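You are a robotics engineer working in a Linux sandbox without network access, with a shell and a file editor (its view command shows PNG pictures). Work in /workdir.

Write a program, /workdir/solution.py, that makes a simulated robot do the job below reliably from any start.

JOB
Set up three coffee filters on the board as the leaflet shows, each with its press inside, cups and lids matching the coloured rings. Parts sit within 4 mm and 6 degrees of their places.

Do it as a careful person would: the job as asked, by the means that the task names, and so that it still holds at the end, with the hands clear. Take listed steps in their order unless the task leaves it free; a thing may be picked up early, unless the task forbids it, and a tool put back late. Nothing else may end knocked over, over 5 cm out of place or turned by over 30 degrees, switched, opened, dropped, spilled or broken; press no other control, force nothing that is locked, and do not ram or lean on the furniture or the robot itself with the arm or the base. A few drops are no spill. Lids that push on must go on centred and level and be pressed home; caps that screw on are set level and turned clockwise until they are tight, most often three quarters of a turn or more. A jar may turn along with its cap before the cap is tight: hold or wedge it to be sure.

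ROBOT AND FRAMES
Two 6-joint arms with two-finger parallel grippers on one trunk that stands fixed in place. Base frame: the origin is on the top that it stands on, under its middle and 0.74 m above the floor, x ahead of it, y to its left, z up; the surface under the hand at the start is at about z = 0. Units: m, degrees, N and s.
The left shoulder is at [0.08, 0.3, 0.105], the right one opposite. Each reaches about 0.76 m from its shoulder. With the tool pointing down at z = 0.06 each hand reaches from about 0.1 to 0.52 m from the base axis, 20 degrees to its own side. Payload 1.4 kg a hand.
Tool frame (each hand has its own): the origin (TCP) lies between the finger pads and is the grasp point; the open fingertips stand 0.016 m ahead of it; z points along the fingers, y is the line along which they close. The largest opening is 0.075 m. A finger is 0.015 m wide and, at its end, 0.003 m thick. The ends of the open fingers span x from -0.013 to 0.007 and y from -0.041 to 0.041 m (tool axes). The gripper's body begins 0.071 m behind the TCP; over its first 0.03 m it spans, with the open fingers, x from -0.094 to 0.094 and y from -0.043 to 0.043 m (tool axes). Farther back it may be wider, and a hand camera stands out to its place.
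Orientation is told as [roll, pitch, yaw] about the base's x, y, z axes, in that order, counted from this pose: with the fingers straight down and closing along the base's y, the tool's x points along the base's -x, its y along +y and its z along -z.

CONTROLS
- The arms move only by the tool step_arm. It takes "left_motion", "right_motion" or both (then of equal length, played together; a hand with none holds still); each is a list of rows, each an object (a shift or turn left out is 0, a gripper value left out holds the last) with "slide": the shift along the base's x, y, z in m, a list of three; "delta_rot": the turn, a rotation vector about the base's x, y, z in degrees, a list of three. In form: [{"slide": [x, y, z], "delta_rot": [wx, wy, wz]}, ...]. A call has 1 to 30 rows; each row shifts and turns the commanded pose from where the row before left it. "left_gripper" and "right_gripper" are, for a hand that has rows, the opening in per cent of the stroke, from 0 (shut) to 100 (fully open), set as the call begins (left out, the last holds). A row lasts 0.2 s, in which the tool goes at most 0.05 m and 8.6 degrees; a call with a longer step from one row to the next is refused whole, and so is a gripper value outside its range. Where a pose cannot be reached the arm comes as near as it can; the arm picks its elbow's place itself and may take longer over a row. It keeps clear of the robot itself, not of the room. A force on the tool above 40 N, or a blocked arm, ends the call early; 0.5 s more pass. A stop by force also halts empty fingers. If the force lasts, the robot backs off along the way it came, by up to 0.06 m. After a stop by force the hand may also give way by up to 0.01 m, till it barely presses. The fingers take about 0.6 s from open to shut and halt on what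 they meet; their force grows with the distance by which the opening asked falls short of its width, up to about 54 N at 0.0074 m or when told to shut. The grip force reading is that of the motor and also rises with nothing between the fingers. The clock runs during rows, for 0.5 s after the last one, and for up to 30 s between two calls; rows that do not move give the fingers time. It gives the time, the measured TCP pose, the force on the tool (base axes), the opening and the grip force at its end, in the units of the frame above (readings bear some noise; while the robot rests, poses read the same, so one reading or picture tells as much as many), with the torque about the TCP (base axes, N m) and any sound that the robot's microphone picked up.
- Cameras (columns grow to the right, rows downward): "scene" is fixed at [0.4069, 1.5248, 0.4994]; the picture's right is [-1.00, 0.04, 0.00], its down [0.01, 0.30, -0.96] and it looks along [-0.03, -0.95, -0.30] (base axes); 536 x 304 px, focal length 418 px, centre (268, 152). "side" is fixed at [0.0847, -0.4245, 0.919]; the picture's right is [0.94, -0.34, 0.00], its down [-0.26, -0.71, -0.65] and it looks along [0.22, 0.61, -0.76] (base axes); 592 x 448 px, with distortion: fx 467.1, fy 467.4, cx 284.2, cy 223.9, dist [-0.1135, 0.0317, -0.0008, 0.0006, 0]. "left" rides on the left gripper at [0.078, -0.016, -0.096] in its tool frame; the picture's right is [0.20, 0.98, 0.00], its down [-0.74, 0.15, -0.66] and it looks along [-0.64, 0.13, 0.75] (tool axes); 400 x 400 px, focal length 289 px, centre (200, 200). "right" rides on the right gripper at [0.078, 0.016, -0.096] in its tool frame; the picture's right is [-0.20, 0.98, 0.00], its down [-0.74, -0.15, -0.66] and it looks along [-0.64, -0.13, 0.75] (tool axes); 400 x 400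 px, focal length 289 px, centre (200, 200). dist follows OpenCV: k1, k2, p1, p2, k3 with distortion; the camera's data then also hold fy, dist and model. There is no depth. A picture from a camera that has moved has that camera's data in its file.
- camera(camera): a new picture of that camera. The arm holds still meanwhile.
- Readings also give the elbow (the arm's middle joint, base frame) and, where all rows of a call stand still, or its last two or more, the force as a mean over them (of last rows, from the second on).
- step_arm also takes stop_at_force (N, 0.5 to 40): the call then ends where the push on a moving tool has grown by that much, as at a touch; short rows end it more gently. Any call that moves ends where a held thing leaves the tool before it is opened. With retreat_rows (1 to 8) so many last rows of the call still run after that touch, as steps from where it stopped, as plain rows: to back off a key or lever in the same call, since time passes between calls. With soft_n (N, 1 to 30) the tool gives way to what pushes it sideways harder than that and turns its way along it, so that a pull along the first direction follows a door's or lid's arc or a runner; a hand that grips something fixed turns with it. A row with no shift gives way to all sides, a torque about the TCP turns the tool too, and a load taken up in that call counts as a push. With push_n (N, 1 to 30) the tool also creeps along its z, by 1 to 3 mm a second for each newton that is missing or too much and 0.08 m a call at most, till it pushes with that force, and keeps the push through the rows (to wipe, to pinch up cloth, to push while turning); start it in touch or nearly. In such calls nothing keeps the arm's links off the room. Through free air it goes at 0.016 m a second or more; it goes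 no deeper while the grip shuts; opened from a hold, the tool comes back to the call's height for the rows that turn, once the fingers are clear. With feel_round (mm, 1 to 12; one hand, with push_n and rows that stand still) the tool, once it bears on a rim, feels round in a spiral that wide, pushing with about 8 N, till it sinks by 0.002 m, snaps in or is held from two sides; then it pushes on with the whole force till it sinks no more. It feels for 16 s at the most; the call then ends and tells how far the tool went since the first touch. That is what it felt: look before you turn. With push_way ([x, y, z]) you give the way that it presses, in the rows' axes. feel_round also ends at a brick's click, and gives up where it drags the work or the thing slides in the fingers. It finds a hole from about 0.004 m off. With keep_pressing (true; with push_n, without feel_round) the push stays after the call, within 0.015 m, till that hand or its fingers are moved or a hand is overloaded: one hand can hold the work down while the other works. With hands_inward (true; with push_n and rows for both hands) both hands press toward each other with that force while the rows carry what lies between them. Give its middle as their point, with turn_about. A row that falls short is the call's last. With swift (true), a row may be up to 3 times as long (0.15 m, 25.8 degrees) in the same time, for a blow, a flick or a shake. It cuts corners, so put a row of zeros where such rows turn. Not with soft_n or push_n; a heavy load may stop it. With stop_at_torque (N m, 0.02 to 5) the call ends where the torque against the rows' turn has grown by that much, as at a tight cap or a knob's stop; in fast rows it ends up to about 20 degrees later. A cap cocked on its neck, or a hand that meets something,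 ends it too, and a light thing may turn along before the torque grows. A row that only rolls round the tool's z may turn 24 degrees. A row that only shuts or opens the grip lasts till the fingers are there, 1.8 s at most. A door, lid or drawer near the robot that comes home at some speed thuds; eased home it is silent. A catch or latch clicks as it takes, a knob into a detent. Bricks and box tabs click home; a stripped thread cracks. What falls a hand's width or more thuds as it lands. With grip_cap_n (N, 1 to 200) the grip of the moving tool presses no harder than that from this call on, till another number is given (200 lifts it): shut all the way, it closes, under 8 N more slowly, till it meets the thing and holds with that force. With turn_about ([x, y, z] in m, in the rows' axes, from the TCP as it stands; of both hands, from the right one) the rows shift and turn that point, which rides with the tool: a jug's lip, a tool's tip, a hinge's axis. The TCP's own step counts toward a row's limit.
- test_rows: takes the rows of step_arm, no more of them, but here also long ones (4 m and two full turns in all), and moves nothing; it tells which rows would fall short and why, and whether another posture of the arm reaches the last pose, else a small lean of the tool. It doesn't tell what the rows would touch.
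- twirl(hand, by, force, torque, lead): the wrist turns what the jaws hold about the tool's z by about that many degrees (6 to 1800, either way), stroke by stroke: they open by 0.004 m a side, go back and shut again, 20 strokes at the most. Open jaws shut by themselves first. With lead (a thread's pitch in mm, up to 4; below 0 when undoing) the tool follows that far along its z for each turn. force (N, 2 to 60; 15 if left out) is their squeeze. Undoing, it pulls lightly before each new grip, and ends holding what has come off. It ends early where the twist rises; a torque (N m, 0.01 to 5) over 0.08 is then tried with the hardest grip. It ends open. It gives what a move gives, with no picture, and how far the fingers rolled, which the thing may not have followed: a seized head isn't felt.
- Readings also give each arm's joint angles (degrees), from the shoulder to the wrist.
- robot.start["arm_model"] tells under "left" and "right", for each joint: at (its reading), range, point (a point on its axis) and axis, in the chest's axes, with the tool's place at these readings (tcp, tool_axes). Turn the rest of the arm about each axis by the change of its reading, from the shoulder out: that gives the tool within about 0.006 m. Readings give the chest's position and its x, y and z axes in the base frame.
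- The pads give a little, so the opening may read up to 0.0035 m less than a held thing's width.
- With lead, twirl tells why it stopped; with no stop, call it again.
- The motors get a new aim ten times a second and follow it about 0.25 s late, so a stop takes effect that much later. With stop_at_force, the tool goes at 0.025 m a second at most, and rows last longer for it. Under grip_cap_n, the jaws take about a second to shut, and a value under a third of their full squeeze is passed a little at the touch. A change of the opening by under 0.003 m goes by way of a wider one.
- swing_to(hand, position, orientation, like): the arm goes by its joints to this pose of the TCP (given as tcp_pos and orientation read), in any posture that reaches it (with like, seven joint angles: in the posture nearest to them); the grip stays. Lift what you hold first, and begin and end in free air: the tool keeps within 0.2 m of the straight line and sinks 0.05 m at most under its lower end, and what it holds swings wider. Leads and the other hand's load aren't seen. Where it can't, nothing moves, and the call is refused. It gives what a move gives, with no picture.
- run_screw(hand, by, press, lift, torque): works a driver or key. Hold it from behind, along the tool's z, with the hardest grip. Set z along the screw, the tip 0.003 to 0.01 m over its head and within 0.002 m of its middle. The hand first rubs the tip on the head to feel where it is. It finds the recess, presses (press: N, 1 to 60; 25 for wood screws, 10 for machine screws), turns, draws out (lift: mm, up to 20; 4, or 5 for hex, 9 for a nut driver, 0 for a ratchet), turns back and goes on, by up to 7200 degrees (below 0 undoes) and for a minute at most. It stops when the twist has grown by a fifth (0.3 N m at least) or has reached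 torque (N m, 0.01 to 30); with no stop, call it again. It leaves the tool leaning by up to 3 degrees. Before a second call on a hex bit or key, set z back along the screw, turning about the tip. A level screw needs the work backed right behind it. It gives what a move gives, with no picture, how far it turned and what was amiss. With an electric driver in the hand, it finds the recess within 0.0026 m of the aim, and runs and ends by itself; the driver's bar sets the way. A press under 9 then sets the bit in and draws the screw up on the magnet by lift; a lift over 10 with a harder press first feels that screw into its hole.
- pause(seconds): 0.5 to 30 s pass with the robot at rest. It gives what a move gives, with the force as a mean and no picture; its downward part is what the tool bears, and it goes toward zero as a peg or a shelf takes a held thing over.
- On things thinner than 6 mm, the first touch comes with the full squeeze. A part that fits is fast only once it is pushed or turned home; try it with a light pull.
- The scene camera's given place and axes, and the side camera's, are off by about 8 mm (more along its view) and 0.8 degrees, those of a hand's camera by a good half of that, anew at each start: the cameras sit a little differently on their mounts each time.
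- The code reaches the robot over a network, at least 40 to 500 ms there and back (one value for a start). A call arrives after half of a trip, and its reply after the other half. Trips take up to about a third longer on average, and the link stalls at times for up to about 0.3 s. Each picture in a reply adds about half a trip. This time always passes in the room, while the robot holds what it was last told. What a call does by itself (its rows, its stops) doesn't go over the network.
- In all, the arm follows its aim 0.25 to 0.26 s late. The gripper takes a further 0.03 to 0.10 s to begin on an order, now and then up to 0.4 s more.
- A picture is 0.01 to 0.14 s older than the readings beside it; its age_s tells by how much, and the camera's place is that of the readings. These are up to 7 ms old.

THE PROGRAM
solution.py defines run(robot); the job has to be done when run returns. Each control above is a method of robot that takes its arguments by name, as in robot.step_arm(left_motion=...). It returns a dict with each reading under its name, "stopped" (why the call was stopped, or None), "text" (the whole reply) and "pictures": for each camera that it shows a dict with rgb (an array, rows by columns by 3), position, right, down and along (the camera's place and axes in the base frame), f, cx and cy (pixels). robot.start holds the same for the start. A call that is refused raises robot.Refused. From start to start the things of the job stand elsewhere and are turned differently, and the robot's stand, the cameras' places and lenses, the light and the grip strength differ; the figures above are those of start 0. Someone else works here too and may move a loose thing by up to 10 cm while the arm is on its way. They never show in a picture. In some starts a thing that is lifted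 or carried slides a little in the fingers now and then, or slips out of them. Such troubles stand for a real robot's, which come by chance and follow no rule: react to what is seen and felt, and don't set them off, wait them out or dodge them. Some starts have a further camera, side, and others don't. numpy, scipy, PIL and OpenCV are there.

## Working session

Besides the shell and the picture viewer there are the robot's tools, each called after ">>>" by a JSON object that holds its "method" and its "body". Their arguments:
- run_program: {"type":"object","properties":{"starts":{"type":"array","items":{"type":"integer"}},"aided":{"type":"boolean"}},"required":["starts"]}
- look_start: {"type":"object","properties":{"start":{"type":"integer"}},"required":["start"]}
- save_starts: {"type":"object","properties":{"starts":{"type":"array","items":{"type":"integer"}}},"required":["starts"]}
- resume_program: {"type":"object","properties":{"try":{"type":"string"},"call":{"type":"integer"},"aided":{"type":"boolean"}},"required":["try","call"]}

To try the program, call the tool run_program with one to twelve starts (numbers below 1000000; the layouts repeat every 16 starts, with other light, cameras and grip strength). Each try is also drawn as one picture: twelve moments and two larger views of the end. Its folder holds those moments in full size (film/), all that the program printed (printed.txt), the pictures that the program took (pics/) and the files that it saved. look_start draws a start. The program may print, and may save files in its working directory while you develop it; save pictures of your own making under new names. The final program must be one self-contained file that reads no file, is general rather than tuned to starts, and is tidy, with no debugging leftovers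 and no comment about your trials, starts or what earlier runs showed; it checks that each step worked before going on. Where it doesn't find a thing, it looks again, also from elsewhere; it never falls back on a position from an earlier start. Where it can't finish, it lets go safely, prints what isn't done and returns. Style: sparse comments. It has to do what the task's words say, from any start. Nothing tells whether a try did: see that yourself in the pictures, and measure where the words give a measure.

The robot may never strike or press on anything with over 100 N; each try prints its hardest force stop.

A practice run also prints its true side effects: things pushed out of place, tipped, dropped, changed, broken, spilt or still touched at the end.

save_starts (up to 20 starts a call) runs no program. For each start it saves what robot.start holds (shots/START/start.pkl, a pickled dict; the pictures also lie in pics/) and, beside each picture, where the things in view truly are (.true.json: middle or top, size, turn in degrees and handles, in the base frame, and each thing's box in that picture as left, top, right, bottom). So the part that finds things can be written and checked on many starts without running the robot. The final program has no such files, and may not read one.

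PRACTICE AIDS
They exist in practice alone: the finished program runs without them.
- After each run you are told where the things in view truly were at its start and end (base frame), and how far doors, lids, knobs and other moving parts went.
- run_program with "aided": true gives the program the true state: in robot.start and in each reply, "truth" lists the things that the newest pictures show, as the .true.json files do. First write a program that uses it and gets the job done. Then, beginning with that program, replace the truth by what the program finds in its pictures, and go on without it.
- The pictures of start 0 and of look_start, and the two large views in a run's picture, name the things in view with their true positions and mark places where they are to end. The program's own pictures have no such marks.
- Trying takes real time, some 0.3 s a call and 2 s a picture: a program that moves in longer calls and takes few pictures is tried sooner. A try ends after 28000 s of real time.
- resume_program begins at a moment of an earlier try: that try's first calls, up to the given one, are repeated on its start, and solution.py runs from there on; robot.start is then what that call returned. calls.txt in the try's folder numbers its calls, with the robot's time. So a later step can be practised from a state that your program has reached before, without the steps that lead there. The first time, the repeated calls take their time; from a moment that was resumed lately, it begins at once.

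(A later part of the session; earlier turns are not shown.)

```bash
cd /workdir; ls; ls dev src runs 2>/dev/null; wc -l src/*.py; cat src/h_job.py
```

```text
__pycache__
dev
mont.py
pics
runs
shots
solution.py
src
start0
view
dev:
a1.py
a10.py
a11.py
a12.py
a2.py
a3.py
a4.py
a5.py
a6.py
a7.py
a8.py
a9.py
an.py
base.py
build.sh
cal.py
e1.py
e2.py
e3.py
ed.py
fit0.py
guard.npy
harness.py
lib.py
mock.py
p4.pkl
p4b.pkl
p_self.py
p_self2.py
par.sh
self.pkl
self2.pkl
sol_v1.py
src_v2
t1.py
t10.py
t11.py
t12.py
t13.py
t14.py
t2.py
t3.py
t4.py
t5.py
t6.py
t7.py
t8.py
t9.py
v.py

runs:
002_start5
003_start0
004_start0
005_start1
005_start11
005_start5
005_start8
007_start0
007_start1
008_start2
008_start3
008_start4
008_start5
008_start6
008_start7
009_start4
009_start6
010_start10
010_start12
010_start15
010_start2
010_start4
010_start6
010_start8
010_start9
011_start4

src:
a_geom.py
b_shapes.py
c_vision.py
d_world.py
e_sight.py
f_plan.py
g_arm.py
h_job.py
  141 src/a_geom.py
  123 src/b_shapes.py
  181 src/c_vision.py
  169 src/d_world.py
  235 src/e_sight.py
  289 src/f_plan.py
   84 src/g_arm.py
  365 src/h_job.py
 1587 total


SURVEY = np.array([[-70, -15, 80, 84, 50, 114], [-45, 5, 60, 84, 50, 114], [-20, -5, 68, 84, 50, 114],
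                   [5, -15, 80, 84, 50, 114], [30, -5, 68, 84, 50, 114], [52, -25, 90, 84, 50, 114]]) * DEG
BASES = {'glass': 'ring', 'cup': 'glass', 'press': 'cup', 'lid': 'cup'}
SQUEEZE = 25


class Worker:
    """One arm with what it knows of the table."""

    def __init__(self, robot, hand):
        self.robot, self.hand, self.arm = robot, hand, Arm(robot, hand)
        self.world = World(self.arm.chain, hand)
        self.sight = Sight(self.world)
        self.planner = Planner(self.world, self.sight)
        self.sight.take(robot.start['pictures'][hand], self.arm.q, self.arm.way, self.arm.width)

    def rise(self):
        self.arm.follow([np.r_[self.arm.q[0], np.array([-5, 85, 84, 90]) * DEG, self.arm.q[5]]])

    def park(self):
        self.arm.follow([np.array([-40, -20, 95, 84, 90, 0]) * DEG], width=STROKE)

    def look(self, discover=()):
        data = self.robot.camera(camera=self.hand)['pictures'][self.hand]
        self.sight.take(data, self.arm.q, self.arm.way, self.arm.width)
        if self.sight.held:
            self.sight.watch_grip()
        self.sight.track()
        if discover:
            self.sight.discover(discover)
        return self.sight.seen

    def tool(self):
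        return self.world.tool(self.arm.q, self.arm.way)[:2]

    def check(self, done):
        held = self.sight.held
        if held and self.arm.width < GRASPS[held.kind].width - 6 * MM:
            p, R = self.tool()
            self.sight.let_go(np.r_[(p + R @ self.sight.in_tool()[0])[:2], 0, 0, 0], 10 * MM, None)
            held.misses = 2
            raise Setback(f'the {held} slipped out')
        if not done:
            self.planner.bar(self.arm.q)
            raise Setback('the arm was stopped')

    def travel(self, goal, width=None, beyond=(), target=None):
        """Goes to a posture by a free way, unless it or the postures beyond are out of reach."""
        held, load, up = self.sight.held, None, None
        if held:
            foot, up = self.sight.in_tool()
            a, radius = np.arange(8) * np.pi / 4, held.shape.bulk[0, 0]
            load = foot + radius * np.c_[np.cos(a), np.sin(a), 0 * a] @ swing(UP, up).T
        doubts = [t for t in self.world.things if t is target or t.found and t.misses]
        for _ in range(4):
            way = self.planner.route(self.arm.q, goal, max(width or 0, self.arm.width), [held], load, up, doubts)
            if way is None:
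                break
            postures = np.array([*self.arm.paced(way, 0.04, 24), *beyond])
            refused = self.arm.refuses(postures)
            if not refused:
                self.check(self.arm.follow(way, 0.022 if held else 0.035, width))
                return True
            self.planner.bar(postures[refused])
            if refused[-1] >= len(postures) - len(beyond) - 1:
                return False
        self.planner.bar(goal)
        return False

    def slide(self, p, R, pace=0.01):
        """Takes the tool along a straight line to its true pose p, R."""
        here, axes = self.tool()
        s = np.linspace(0, 1, int(norm(p - here) / 0.015) + 2)[1:, None]
        way, room = self.world.joints(here + s * (p - here), rot(s * rotvec(R @ axes.T)) @ axes, self.arm.way)
        self.check(room.min() > -1 * DEG and self.arm.follow(list(way), pace))

    def levers(self, point):
        """A point of the tool, and how each joint moves it."""
        p, R, points, axes = self.world.tool(self.arm.q, self.arm.way)
        return p + R @ point, cross(axes, p + R @ point - points)

    def trim(self, point, goal, tolerance, tries=4):
        """Brings a point of the tool to goal by the first three joints; gives what is left."""
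        for attempt in range(tries + 1):
            place, levers = self.levers(point)
            error, J = goal - place, levers[:3]
            if norm(error / tolerance) < 1 or attempt == tries:
                return error
            step = np.linalg.solve(J @ J.T + 1e-4 * np.eye(3), J @ error)
            step[abs(step) * norm(J) < 0.35 * min(tolerance)] = 0
            self.check(self.arm.follow([self.arm.q + np.r_[step, 0, 0, 0]], 0.005))

    def sink(self, point, level):
        """Lowers a point of the tool by the shoulder alone: the other joints' friction can't lead it astray."""
        for _ in range(2):
            place, levers = self.levers(point)
            if place[2] > level + 1 * MM:
                self.check(self.arm.follow([self.arm.q + np.eye(6)[1] * (level - place[2]) / levers[1, 2]], 0.004))

    def finds_board(self, views):
        """Looks for the board from above, and tells whether it lies on this arm's side."""
        for goal in views:
            self.arm.follow([goal], 0.035, 0)
            self.look(SHAPES)
            rings = [self.world.place(t) for t in self.world.of_kind('ring') if t.found]
            if rings:
                return np.mean(rings, 0)[1] * self.arm.chain.foot[1] > 0
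        return False

    def survey(self):
        lookout = Lookout(self.planner)
        for goal in SURVEY[[1, 0, 3, 4, 5]]:
            self.arm.follow([goal], 0.035, 0)
            self.look(SHAPES)
            lookout.looked(self.arm.q)
        self.search(lookout, 24)
        self.planner.area = ConvexHull([self.world.place(t)[:2] for t in self.world.things]).equations

    def search(self, lookout, views):
        """Looks from ever new places till each loose thing has been seen twice where it now is."""
        for view in range(views + 1):
            wanted = [t for t in self.world.things if not t.base and (not t.found or t.misses > 1 or t.hits < 2)]
            if not wanted:
                return
            if view == views:
                raise Setback('not to be found: ' + ', '.join(map(str, wanted)))
            self.note('search', *wanted)
            for thing in wanted:
                thing.misses += 1
            once = [t for t in wanted if t.found and t.hits == 1 and t.misses < 3]
            if self.travel(lookout.best(self.arm.q, [t for t in wanted if t not in once], once), 0):
                self.look(SHAPES)
                lookout.looked(self.arm.q)

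    def inspect(self, parts):
        """Looks at parts on the board from above; gives those that it could not make out."""
        lookout, parts = Lookout(self.planner), list(parts)
        for _ in range(3):
            if parts and self.travel(lookout.best(self.arm.q, [], parts), 0):
                seen = self.look()
                parts = [t for t in parts if t not in seen]
        if parts: self.note('inspect unseen', *parts)
        return parts

    def posture(self, p, R):
        return self.world.joints(p, R)[0]

    def approach(self, part, base):
        """Brings the open hand before a part; gives its axes, and a spot if the part needs a second grip."""
        grasp, planned = GRASPS[part.kind], self.world.place(part)
        for _ in range(30):
            R, spot = self.planner.transfer(part, base)
            if R is None:
                break
            p = grasp.pose(planned, R)
            beyond = self.posture(np.array([p + grasp.away(R) / 2, p - 1.5 * MM * UP]), R)
            if self.travel(self.posture(p + grasp.away(R), R), grasp.opening, beyond, part):
                if part not in self.look():
                    part.misses += 2
                    raise Setback(f'the {part} is not where it was')
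                if norm(self.world.place(part) - planned) > 8 * MM:
                    raise Setback(f'the {part} has moved')
                return R, spot
        self.planner.barred = self.planner.barred[:0]
        raise Setback(f'the {part} is out of reach')

    def pick(self, part, R):
        grasp, world, base = GRASPS[part.kind], self.world, part.base
        try:
            self.slide(grasp.pose(world.place(part), R), R)
            self.look()
            error = self.trim(grasp.point, world.place(part) + grasp.level * UP, np.array([1.5, 1.5, 1.2]) * MM)
            self.note('grasp', part, error)
            if part.misses or norm(error) > 5 * MM:
                raise Setback(f'the fingers did not get round the {part}')
            self.arm.grip(0, 6, grip_cap_n=SQUEEZE)
            if abs(self.arm.width - grasp.width) > 5 * MM:
                raise Setback(f'the {part} was not caught')
        except Setback:
            self.leave(part, grasp.release if base else grasp.opening)
            raise
        self.sight.seize(part, self.arm.q, self.arm.way)
        self.look()
        p, R = self.tool()
        self.slide(p + (grasp.hover(base) * UP if base else 0.6 * grasp.away(R)), R)
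        self.look()

    def carry_pose(self, foot, R):
        """The tool pose near the axes R at which the held part stands upright at foot."""
        place, up = self.sight.in_tool()
        axis = R @ up
        R = rot(unit(cross(axis, UP)) * lean(axis)[..., None]) @ R
        return foot - apply(R, place), R

    def carry(self, base, seat):
        """Takes the held part to a place over its seat."""
        part, planner = self.sight.held, self.planner
        grasp, R = GRASPS[part.kind], self.tool()[1]
        turns = planner.headings(seat) - heading(cross(R[:, 1], UP))
        poses, axes = self.carry_pose(seat, rot(turns[:, None] * UP) @ R)
        for _ in range(8):
            costs = planner.place_costs(part, base, seat, axes, poses) + (TURNS / (45 * DEG)) ** 2
            if not np.isfinite(costs.min()):
                break
            p, R = poses[np.argmin(costs)], axes[np.argmin(costs)]
            beyond = self.posture(np.array([p - 4 * MM * UP, p + grasp.away(R)]), R)
            if self.travel(self.posture(p + grasp.hover(base) * UP, R), None, beyond):
                return
        raise Setback(f'no posture to set the {part} down')

    def line_up(self, mouth):
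        """Holds the part where the shoulder will swing it through mouth(), by pictures that show both."""
        part, rise = self.sight.held, 7 * MM
        for attempt in range(6):
            point, before = self.sight.in_tool()[0], self.arm.q
            lever, shoulder = self.levers(point)[1][1], self.world.tool(before)[3][1]
            goal, tip = mouth() + lever / lever[2] * rise, rot(shoulder * rise / lever[2])
            if not attempt or lean(axis_of(self.world.pose(part)) @ tip) > 2.5 * DEG:
                R = tip @ self.carry_pose(goal, self.tool()[1])[1]
                self.slide(goal - R @ point, R)
            if attempt:
                error = self.trim(point, goal, np.array([0.8, 0.8, 2]) * MM)
                self.note('hover', part, error, part in self.sight.seen)
            if self.arm.q is before:
                break
            self.look()

    def lower(self, seat, depth):
        """Sets the held part on its seat; tells whether it got there."""
        part, point = self.sight.held, self.sight.in_tool()[0]
        deep = depth > 9 * MM
        self.sink(point, seat()[2] + (depth - 4 * MM if deep else -0.5 * MM))
        self.note('sunk', part, self.levers(point)[0] - seat())
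        if deep and norm((self.levers(point)[0] - seat())[:2]) < 2.5 * MM:
            for left in np.arange(depth - 14 * MM, 3 * MM, -12 * MM).tolist() + [1 * MM]:
                self.slide(*self.carry_pose(seat() + left * UP, self.tool()[1]), 0.005)
                self.note('deep', part, self.levers(point)[0] - seat())
            self.sink(point, seat()[2] - 0.5 * MM)
        self.look()
        error = self.world.place(part) - seat()
        self.note('down', part, error, part in self.sight.seen, round(lean(axis_of(self.world.pose(part))) / DEG, 1))
        return norm(error[:2]) < 2.4 * MM and error[2] < 2.5 * MM

    def place(self, base, spot):
        part = self.sight.held
        grasp, world = GRASPS[part.kind], self.world

        def seat():
            return self.planner.seat(part, base) if base else spot

        self.carry(base, seat())
        for _ in range(4):
            self.look()
            if base and base.misses:
                base.misses += 2
                raise Setback(f'the {base} is not where it was')
            try:
                self.line_up(lambda: seat() + (grasp.depth(base) - 2 * MM) * UP)
                if self.lower(seat, grasp.depth(base)):
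                    break
            except Setback as trouble:
                if not self.sight.held:
                    raise
                print(trouble)
            p, R = self.tool()
            self.slide(p + (seat()[2] + grasp.hover(base) - (p + R @ self.sight.in_tool()[0])[2]) * UP, R)
        else:
            raise Setback(f'the {part} does not go into its place')
        self.arm.grip(grasp.release)
        self.sight.let_go(np.r_[world.place(part)[:2], seat()[2], 0, 0], 1.2 * MM, base)
        self.leave(part, grasp.release)
        self.note('left', part, world.place(part) - seat(), part in self.sight.seen, round(lean(axis_of(world.pose(part))) / DEG, 1))

    def leave(self, part, width):
        if self.arm.width < width - 2 * MM:
            self.arm.grip(width)
        p, R = self.tool()
        self.slide(p + GRASPS[part.kind].away(R), R, 0.012)
        self.look()

    def put_aside(self):
        part = self.sight.held
        for spot in self.planner.free_spots(part) if part else ():
            try:
                return self.place(None, spot)
            except Setback as trouble:
                print(trouble)
                if not self.sight.held:
                    return

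    def note(self, *what):
        pass

    def seated(self, part):
        if part is None or part.misses > 1 and part.kind != 'press':
            return False
        pose, below = self.world.pose(part), self.world.place(part.base)
        off = max(norm((pose[:3] - place)[:2]) for place in (below, self.world.place(part.root())))
        high = pose[2] - below[2] - GRASPS[part.kind].seat
        return off < 3.2 * MM and abs(high) < 3 * MM and lean(axis_of(pose)) < 4 * DEG

    def recover(self):
        """Frees the hand and finds whatever has gone missing."""
        self.put_aside()
        gone = self.inspect(t for t in self.world.things if t.base and t.misses > 1 and t.kind != 'press')
        self.search(Lookout(self.planner), 12)
        for thing in gone:
            if thing.misses > 1:
                thing.base = None
        self.search(Lookout(self.planner), 12)

    def set_up(self, kind, ring):
        world = self.world
        for _ in range(8):
            if self.seated(world.stacked(ring, kind)):
                return
            try:
                self.recover()
                base = world.stacked(ring, BASES[kind])
                if base is None:
                    break
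                loose = [t for t in world.of_kind(kind) if not t.base and t.colour in (None, ring.colour)]
                part = world.stacked(ring, kind) or min(loose, key=lambda t: norm(world.place(t) - world.place(ring)))
                R, spot = self.approach(part, base)
                self.pick(part, R)
                self.place(base if spot is None else None, spot)
            except Setback as trouble:
                print(trouble)
        if not self.seated(world.stacked(ring, kind)):
            raise Setback(f'gave up on the {kind} of the {ring}')

    def work(self):
        rings = self.world.of_kind('ring')
        self.survey()
        for kind in GRASPS:
            for ring in rings:
                self.set_up(kind, ring)
            self.inspect(self.world.of_kind(kind))
            for ring in rings:
                self.set_up(kind, ring)

    def undone(self):
        return [f'{kind} on the {ring}' for kind in GRASPS for ring in self.world.of_kind('ring')
                if not self.seated(self.world.stacked(ring, kind))]


def run(robot):
    workers = [Worker(robot, hand) for hand in ('left', 'right')]
    for worker in workers:
        worker.rise()
    for views in (SURVEY[2:4], SURVEY):
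        for worker, other in (workers, workers[::-1]):
            other.park()
            if worker.finds_board(views):
                try:
                    worker.work()
                except Setback as trouble:
                    print(trouble)
                    worker.put_aside()
                undone = worker.undone()
                print('Not done: ' + ', '.join(undone) if undone else 'All three filters are set up.')
                return
    print('Not done: the board was not found.')
```

```bash
cd /workdir; cat src/f_plan.py src/g_arm.py
```

```text
class Grasp:
    """How a kind of part is held and seated; lengths in mm.

    point lies in the tool frame and comes to the part's axis at the given level. seat is the
    height of the part's foot over the foot of what it sits on; it enters that at entry.
    tilts bound the fingers' lean in degrees when it is seated.
    """

    def __init__(self, point, level, width, opening, release, back, seat, entry, tilts):
        self.point, self.tilts = np.array(point) * MM, tilts
        self.level, self.width, self.opening, self.release, self.back, self.seat, self.entry = (
            np.array([level, width, opening, release, back, seat, entry]) * MM)

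    def pose(self, foot, R):
        return foot + self.level * UP - apply(R, self.point)

    def depth(self, base):
        return self.entry - self.seat if base else 0

    def hover(self, base):
        return self.depth(base) + 0.016

    def away(self, R):
        """The shift back along the fingers that takes them clear of the part."""
        return R[..., 2] / np.minimum(R[..., 2:, 2], -0.55) * self.back


GRASPS = {
    'glass': Grasp((-2, 0, 0), 58, 57, 75, 72, 50, 19, 31, (-5, 45)),
    'cup': Grasp((-2, 0, 0), 44, 56, 75, 72, 48, 69.2, 75, (-5, 45)),
    'press': Grasp((-1, 0, 6), 25, 12, 36, 22, 42, 22, 58, (5, 33)),
    'lid': Grasp((-1, 0, 6), 28.5, 14, 36, 32, 36, 52, 58, (-5, 33)),
}
TILTS, TURNS = np.arange(-10, 65, 2) * DEG, np.arange(-100, 101, 5) * DEG


def hand_balls(width, lens):
    """Points with radii that cover the hand, in the tool frame."""
    balls = [(0.085, lens[1] + y, -0.107, 0.02) for y in (-0.009, 0.009)] + [(0.04, lens[1] / 2, -0.125, 0.02)]
    balls += [(-0.0445, 0, z, 0.045) for z in (-0.11, -0.15, -0.19)]
    for side in (-1, 1):
        for z in (0.015, 0, -0.015, -0.03, -0.046, -0.062):
            far, thick = (np.interp(-z, -FINGER[:, 0], FINGER[:, k]) for k in (1, 2))
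            balls += [(x, side * (width + thick) / 2, z, thick / 2 * (z < 0)) for x in (FINGER_EDGE, far)]
        balls += [(x, side * y, -0.082, 0.018) for x in (-0.078, -0.045, -0.012) for y in (0.02, 0.055)]
    return np.array(balls)


def box_distance(X, middle, axes, half):
    d = abs((X - middle) @ axes) - half
    return norm(np.maximum(d, 0)) + np.minimum(d.max(-1), 0)


def rod_distance(X, a, b):
    along = np.clip(dot(X - a, b - a) / dot(b - a, b - a), 0, 1)[..., None]
    return norm(X - a - along * (b - a))


class Planner:
    """Chooses postures and ways that keep clear of everything known."""

    def __init__(self, world, sight):
        self.world, self.sight, self.foot = world, sight, world.chain.foot
        self.random, self.barred, self.area = np.random.default_rng(0), np.zeros((0, 6)), None

    def columns(self, skip):
        """Obstacles as upright cylinders: x, y, radius, bottom, top."""
        other = self.foot * [1, -1, 1]
        columns = [(0, 0, 0.056, 0, 0.075), (0, 0, 0.024, 0, 0.12), (-0.03, 0, 0.03, 0, 1),
                   (*other[:2], 0.09, 0, 0.5)]
        for thing in self.world.things:
            if thing.found and thing not in skip:
                x, y, z = self.world.place(thing)
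                columns += [(x, y, r, z + low, z + high) for r, low, high in thing.shape.bulk]
        return np.array(columns)

    def distance(self, X, skip):
        """How far points are from the obstacles, the board and the leaflet behind it."""
        c = self.columns(skip)
        out = np.hypot(X[..., :1] - c[:, 0], X[..., 1:2] - c[:, 1]) - c[:, 2]
        over = np.maximum(X[..., 2:] - c[:, 4], c[:, 3] - X[..., 2:])
        d = np.where((out > 0) & (over > 0), np.hypot(out, over), np.maximum(out, over)).min(-1)
        board = self.sight.board()
        if board:
            middle, axes = board
            d = np.minimum(d, box_distance(X, middle + 0.31 * axes[:, 1], axes, [0.36, 0.14, 0.28]))
            d = np.minimum(d, box_distance(X, middle, axes, BOARD))
        return d

    def clearance(self, q, width, skip=(), load=None):
        """The least gap round the hand and arm at each posture; load is points in the tool frame."""
        p, R, joints, _ = self.world.tool(q)
        balls = hand_balls(width, self.world.lens)
        if load is not None:
            balls = np.r_[balls, np.c_[load, 0 * load[:, 0]]]
        hand = p[:, None] + balls[:, :3] @ R.transpose(0, 2, 1)
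        shoulder, elbow, knuckle = (joints[:, k, None] for k in (1, 2, 3))
        X = np.concatenate([hand, elbow + np.linspace(0, 1, 5)[:, None] * (knuckle - elbow)], 1)
        gap = np.minimum(self.distance(X, skip), X[..., 2]) - np.r_[balls[:, 3], [0.045] * 5]
        own = np.min([rod_distance(hand, shoulder, elbow) - 0.036, rod_distance(hand, self.foot, self.foot + 0.09 * UP) - 0.042,
                      box_distance(hand, self.foot, np.eye(3), [0.036, 0.1, 0.02])], 0) - balls[:, 3]
        return np.min([gap.min(1), own.min(1), np.maximum(self.leeway(q, width), 0.002)], 0)

    def leeway(self, q, width):
        """How far the arm, as it reads its own posture, is from refusing to come nearer to the robot."""
        p, R, joints, _ = self.world.chain.forward(q)
        side = np.sign(self.world.lens[1])
        balls = np.array([(0.079, 0.02 * side, -0.115, 0.024), (0.06, 0.012 * side, -0.116, 0.022)] + [
            (x, s * y, z, r) for s in (-1, 1) for x, y, z, r in
            ((-0.001, width / 2 - 0.006, 0.003, 0.02), (-0.013, width / 2 + 0.007, -0.058, 0.03), (-0.075, 0.045, -0.056, 0.022))])
        X, shoulder = p[:, None] + balls[:, :3] @ R.transpose(0, 2, 1), joints[:, 1, None]
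        gap = np.min([box_distance(X, self.foot, np.eye(3), [0.028, 0.106, 0.053]), norm(X - shoulder) - 0.041,
                      rod_distance(X, shoulder, joints[:, 2, None]) - 0.038, box_distance(X, 0, np.eye(3), [0.03, 0.028, 0.076]),
                      rod_distance(X, 0.034 * EX, UP - 0.335 * EX) - 0.019], 0) - balls[:, 3]
        return np.minimum(gap.min(1) + 0.002, 0.12 * norm(q[:, None] - self.barred).min(1, initial=9) - 0.006)

    def bar(self, postures):
        """Keeps later plans away from postures that the arm would not or could not take."""
        self.barred = np.vstack([self.barred, postures])

    def cost(self, poses, R, width, skip):
        """The price of passing through tool places with the axes R; infinite where it can't."""
        q, room = self.world.joints(np.array(poses), R)
        room = room.min(0)
        gap = np.full(room.shape, -1.0)
        able = room > 1.5 * DEG
        if able.any():
            gap[able] = np.min([self.clearance(each[able], width, skip) for each in q], 0)
        cost = (np.maximum(0.022 - gap, 0) / 0.007) ** 2 + (np.maximum(7 * DEG - room, 0) / (3 * DEG)) ** 2
        return np.where(gap > 0.003, cost, np.inf)

    def headings(self, place, turns=TURNS):
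        return heading(place - self.foot) + turns

    def pick_costs(self, part, foot):
        """Costs of taking a part that stands at foot, by tilt and turn."""
        grasp, R = GRASPS[part.kind], tool_axes(self.headings(foot), TILTS[:, None])
        p = grasp.pose(foot, R)
        poses = [p + grasp.away(R) * s for s in (0, 0.5, 1)]
        return self.cost(poses, R, grasp.opening, [part, part.base] if part.base else [part]) + (TURNS / (45 * DEG)) ** 2

    def place_costs(self, part, base, foot, R, p):
        """Costs of setting a part down at foot from the tool poses R, p."""
        grasp = GRASPS[part.kind]
        poses = [p, p + grasp.hover(base) * UP, p + grasp.away(R)]
        return self.cost(poses, R, grasp.release, [part, base] if base and part.kind == 'press' else [part])

    def upright_costs(self, part, base, foot):
        R = tool_axes(self.headings(foot), TILTS[:, None])
        return self.place_costs(part, base, foot, R, GRASPS[part.kind].pose(foot, R)) + (TURNS / (45 * DEG)) ** 2

    def seat(self, part, base):
        """Where a part's foot belongs: on its base, and as near the ring's middle as that allows."""
        below = self.world.place(base)
        inward = np.clip((self.world.place(base.root()) - below) * [0.5, 0.5, 0], -0.7 * MM, 0.7 * MM)
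        return below + inward + GRASPS[part.kind].seat * UP

    def transfer(self, part, base):
        """The tool's axes for taking a part, and a spot on the table if it must be taken anew."""
        foot = self.world.place(part)
        pick = self.pick_costs(part, foot)
        least, most = np.array(GRASPS[part.kind].tilts) * DEG
        final = self.upright_costs(part, base, self.seat(part, base)).min(1) + ((TILTS / DEG - 22) / 10) ** 2
        final[(TILTS < least) | (TILTS > most)] = np.inf
        total, spot = pick.min(1) + final, None
        if total.min() > 12:
            best = total.min()
            for place in self.free_spots(part):
                onward = (self.pick_costs(part, place).min(1) + final).min()
                if onward < 10:
                    costs = pick.min(1) + self.upright_costs(part, None, place).min(1) + onward + 8 + TILTS
                    if costs.min() < best:
                        best, total, spot = costs.min(), costs, place
        if not np.isfinite(total.min()):
            return None, None
        k = np.argmin(total)
        return tool_axes(self.headings(foot)[np.argmin(pick[k])], TILTS[k]), spot

    def free_spots(self, part):
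        """Roomy places on the table among the parts, near the given one and easy to reach."""
        foot = self.world.place(part) * [1, 1, 0]
        grid = corners([np.arange(0, 0.7, 0.02), np.arange(-0.6, 0.6, 0.02), [0.0]])
        grid = grid[(grid[:, :2] @ self.area[:, :2].T + self.area[:, 2]).max(1) < 0.03]
        room = np.minimum(self.distance(grid + 0.005 * UP, [part]), norm(grid - self.foot) - 0.15)
        score = np.minimum(room, 0.11) - 0.1 * norm(grid - foot) - 0.5 * np.maximum(abs(norm(grid - self.foot) - 0.39) - 0.1, 0)
        spots = []
        for i in np.argsort(-score):
            if room[i] > 0.06 and len(spots) < 6 and all(norm(grid[i] - s) > 0.06 for s in spots):
                spots.append(grid[i])
        return spots

    def stretch_costs(self, a, b, width, skip, load, up, doubts):
        """The price of going straight by the joints from each a to each b."""
        s = np.linspace(0, 1, 14)[:, None, None]
        q = a + s * (b - a)
        gap = self.clearance(q.reshape(-1, 6), width, skip, load).reshape(q.shape[:2])
        p, R = self.world.chain.forward(q)[:2]
        length = norm(np.diff(p, axis=0)).sum(0) + 0.08 * norm(b - a)
        risk = (np.maximum(0.035 - gap, 0) / 0.008) ** 2
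        for thing in doubts:
            place = self.world.place(thing)
            low = np.maximum(thing.shape.height + 0.05 - p[..., 2], 0) * (norm((p - place)[..., :2]) < 0.18)
            risk += (low / 0.008) ** 2
        cost = length * (1 + risk.mean(0))
        free = gap[1:-1].min(0) > np.minimum(0.004 + 0.025 * length, np.minimum(gap[0], gap[-1]) - 0.001)
        if up is not None:
            free &= lean(R @ up).max(0) < np.maximum(lean(R[0] @ up), 6 * DEG) + 3 * DEG
        return np.where(free, cost, np.inf), length

    def route(self, start, goal, width, skip, load, up, doubts):
        """Postures from start to goal. The load's axis up stays upright; doubts may have been moved."""
        args = width, skip, load, up, doubts
        (direct,), (length,) = self.stretch_costs(start[None], goal[None], *args)
        if direct < 1.6 * length + 0.1:
            return [goal]
        best, way = direct, [goal]
        for scatter in (0.02, 0.06, 0.12):
            first, last = (self.vias(q, up, scatter, width, skip, load) for q in (start, goal))
            out = self.stretch_costs(np.broadcast_to(start, first.shape), first, *args)[0]
            home = self.stretch_costs(last, np.broadcast_to(goal, last.shape), *args)[0]
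            i, j = np.nonzero(np.isfinite(out[:, None] + home))
            some = self.random.permutation(len(i))[:150]
            if len(some):
                i, j = i[some], j[some]
                costs = out[i] + self.stretch_costs(first[i], last[j], *args)[0] + home[j]
                k = np.argmin(costs)
                if costs[k] < best:
                    best, way = costs[k], [first[i[k]], last[j[k]], goal]
            if best < 3 * length + 0.6:
                break
        return way if np.isfinite(best) else None

    def vias(self, q, up, scatter, width, skip, load):
        """The posture itself and some in free air above and round it."""
        p, R = self.world.tool(q)[:2]
        n = 200
        shift = self.random.normal(0, scatter, (n, 3)) * [1, 1, 0]
        shift[:, 2] = self.random.uniform(min(p[2], 0.15), max(0.29, p[2] + 0.03), n) - p[2]
        turn = rot(self.random.normal(0, 5 * scatter, (n, 1)) * UP) @ R
        if up is None:
            turn = turn @ rot(self.random.normal(0, 0.1 + scatter, (n, 1)) * EY)
        vias, room = self.world.joints(p + shift, turn)
        vias = vias[room > 2 * DEG][:40]
        return np.r_[q[None], vias[self.clearance(vias, width, skip, load) > 0.015][:18]] if len(vias) else q[None]


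class Lookout:
    """Chooses views from above that show the most of where wanted things may be."""
    GRID = corners([np.arange(-0.05, 0.86, 0.025), np.arange(-0.8, 0.81, 0.025), [0.0]])

    def __init__(self, planner):
        self.world, self.sight, self.planner = planner.world, planner.sight, planner
        free = np.pad(~self.sight.hand_mask(hand_hulls(0)), 1)
        self.room = cv2.distanceTransform(np.uint8(free), cv2.DIST_L2, 3)
        self.unseen = np.ones(len(self.GRID))

    def chance(self, q, X):
        """How likely a part at each point X is to be made out from each posture."""
        p, R = self.world.tool(q)[:2]
        (lens, lens_axes), pic = self.world.mount(), self.sight.pic
        rays = X + 0.03 * UP - (p + R @ lens)[:, None]
        Y = rays @ R @ lens_axes
        depth = np.maximum(Y[..., 2], 0.01)
        u, v = np.clip(Y[..., :2] / depth[..., None] * pic.f + pic.centre + 1, 0, pic.size + 1).astype(int).transpose(2, 0, 1)
        whole = self.room[v, u] * depth / pic.f > 0.055
        return whole * np.interp(norm(rays), [0.35, 0.7], [0.8, 0.2]) * np.interp(lean(-unit(rays)), [0.3, 1], [1, 0.4])

    def looked(self, q):
        self.unseen *= 1 - self.chance(q[None], self.GRID)[0]

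    def best(self, q, wanted, placed=()):
        """The next posture from which to look for wanted things, and at placed ones."""
        world, random, n = self.world, self.planner.random, 400
        board, odds = self.sight.board(), 0
        wide = np.exp(-0.5 * (norm(self.GRID - (board[0] if board else world.chain.foot + 0.3 * EX)) / 0.3) ** 2)
        for thing in wanted:
            near = np.exp(-0.5 * (norm((self.GRID - world.place(thing))[:, :2]) / 0.07) ** 2) * thing.found
            each = (near + 0.005 * wide) * self.unseen * self.sight.workspace(self.GRID)
            odds = odds + each / each.sum()
        X = np.array([world.place(t) for t in placed] + list(self.GRID if wanted else []))
        odds = np.r_[np.ones(len(placed)), odds if wanted else []]

        turn, shoulder, height, side, roll = random.uniform([-100, -35, 58, 28, 90], [75, 25, 95, 52, 116], (n, 5)).T
        flip = random.choice([-1, 1], n)
        views = np.c_[turn, shoulder, height - shoulder, np.full(n, 84), 90 - flip * side, flip * roll] * DEG
        views = views[(self.planner.clearance(views, 0) > 0.04) & (world.tool(views)[0][:, 2] > 0.24)]
        return views[np.argmax(self.chance(views, X) @ odds * np.exp(-0.08 * norm(views - q)))]


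class Setback(Exception):
    """A step didn't work; the part in question is tried again from the beginning."""


class Arm:
    """Moves one arm. A joint only turns once its aim leads it by more than its friction band."""

    def __init__(self, robot, hand):
        self.robot, self.hand = robot, hand
        self.chain = Chain(robot.start, hand)
        self.aim_pose = read_pose(robot.start, hand)
        self.aim = self.q = self.chain.inverse(*self.aim_pose)[0]
        self.way = np.zeros(6)
        self.usual = np.array([[-0.3, -0.45, -0.5, -0.55, -0.35, -0.35], [0.25, 0.35, 0.35, 0.3, 0.2, 0.25]]) * DEG
        self.band, self.centred, self.stopped = self.usual.copy(), np.zeros(6, bool), None
        self.width = robot.start[hand + '_gripper_width']

    def rows(self, postures):
        rows, (p, R) = [], self.aim_pose
        for next_p, next_R in zip(*self.chain.forward(np.array(postures))[:2]):
            rows.append({'slide': (next_p - p).tolist(), 'delta_rot': (rotvec(next_R @ R.T) / DEG).tolist()})
            p, R = next_p, next_R
        return rows

    def refuses(self, postures):
        """The numbers of the postures that the arm would fall short of."""
        reply = self.robot.test_rows(**{self.hand + '_motion': self.rows(postures)})
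        short = re.search(r'fall short: row ([\d, ]+)', reply['text'])
        return [int(n) - 1 for n in re.findall(r'\d+', short[1])] if short else []

    def play(self, postures, width=None, **options):
        """Runs one row for each posture; tells whether all of them ran."""
        if width is not None:
            options[self.hand + '_gripper'] = float(np.clip(100 * width / STROKE, 0, 100))
        for i in range(0, len(postures), 30):
            part, before = postures[i:i + 30], self.q
            reply = self.robot.step_arm(**{self.hand + '_motion': self.rows(part)}, **options)
            self.q = self.chain.inverse(*read_pose(reply, self.hand))[0]
            self.width = reply[self.hand + '_gripper_width']
            self.way = np.clip(self.way + (self.q - before) / (0.12 * DEG), -1, 1)
            if reply['stopped'] or 'out of reach' in reply['text']:
                self.aim, self.aim_pose = self.q, self.chain.forward(self.q)[:2]
                self.centred, self.stopped = np.zeros(6, bool), reply['stopped']
                return False
            self.aim, self.aim_pose = part[-1], self.chain.forward(part[-1])[:2]
        return True

    def paced(self, way, pace, rows=None):
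        """A posture for each row along the way, starting and ending gently."""
        nodes = np.array([self.q, *way])
        s = np.linspace(0, len(way), 20 * len(way) + 1)
        q = np.stack([np.interp(s, np.arange(len(nodes)), column) for column in nodes.T], 1)
        p, R = self.chain.forward(q)[:2]
        turn = norm(rotvec(R[1:] @ R[:-1].transpose(0, 2, 1)))
        along = np.r_[0, np.cumsum(np.maximum(norm(np.diff(p, axis=0)), 0.28 * turn) + 1e-9)]
        n = min(int(np.ceil(along[-1] / pace)), (rows or 999) - 4)
        speed = np.minimum(3, np.minimum(np.arange(n + 4), np.arange(n + 4)[::-1]) + 1) if n > 1 else np.ones(1)
        return np.stack([np.interp(np.cumsum(speed) / speed.sum() * along[-1], along, column) for column in q.T], 1)

    def follow(self, way, pace=0.03, width=None, **options):
        """Goes through postures by the joints; tells whether it got to the end."""
        start = at = turned = self.q
        aims, direction, band = [], np.zeros(6), self.band
        rest = np.where(self.centred, np.clip(self.aim - start, *band), band.mean(0))
        for q in self.paced(way, pace):
            goes = abs(q - at) > 0.04 * DEG
            turned = np.where(goes & (np.sign(q - at) != direction), at, turned)
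            direction, at = np.where(goes, np.sign(q - at), direction), np.where(goes, q, at)
            aims.append(at + np.select([direction < 0, direction > 0], band, rest))
        aims = np.clip(aims, *(self.chain.limits + [0.3 * DEG, -0.3 * DEG]).T)
        if not self.play([*aims, aims[-1]], width, **options):
            return not self.stopped and norm(self.aim_pose[0] - self.chain.forward(way[-1])[0]) < 6 * MM
        side, far = direction == np.array([[-1], [1]]), abs(at - turned) > 1.5 * DEG
        lead = self.aim - self.q
        self.usual += 0.15 * (side & far) * np.clip(lead - self.usual, -DEG, DEG)
        change = (side * (lead - band)).sum(0) * np.where(abs(self.q - start) < 0.05 * DEG, 1, 0.7)
        self.band = np.clip(band + np.where(side, change, change * np.where(far, 0.5, 0.2)), self.usual - 0.6 * DEG, self.usual + 0.6 * DEG)
        self.way, self.centred = np.where(far, direction, self.way), direction == 0
        return True

    def grip(self, width, rows=4, **options):
        return self.play([self.aim] * rows, width, **options)
```

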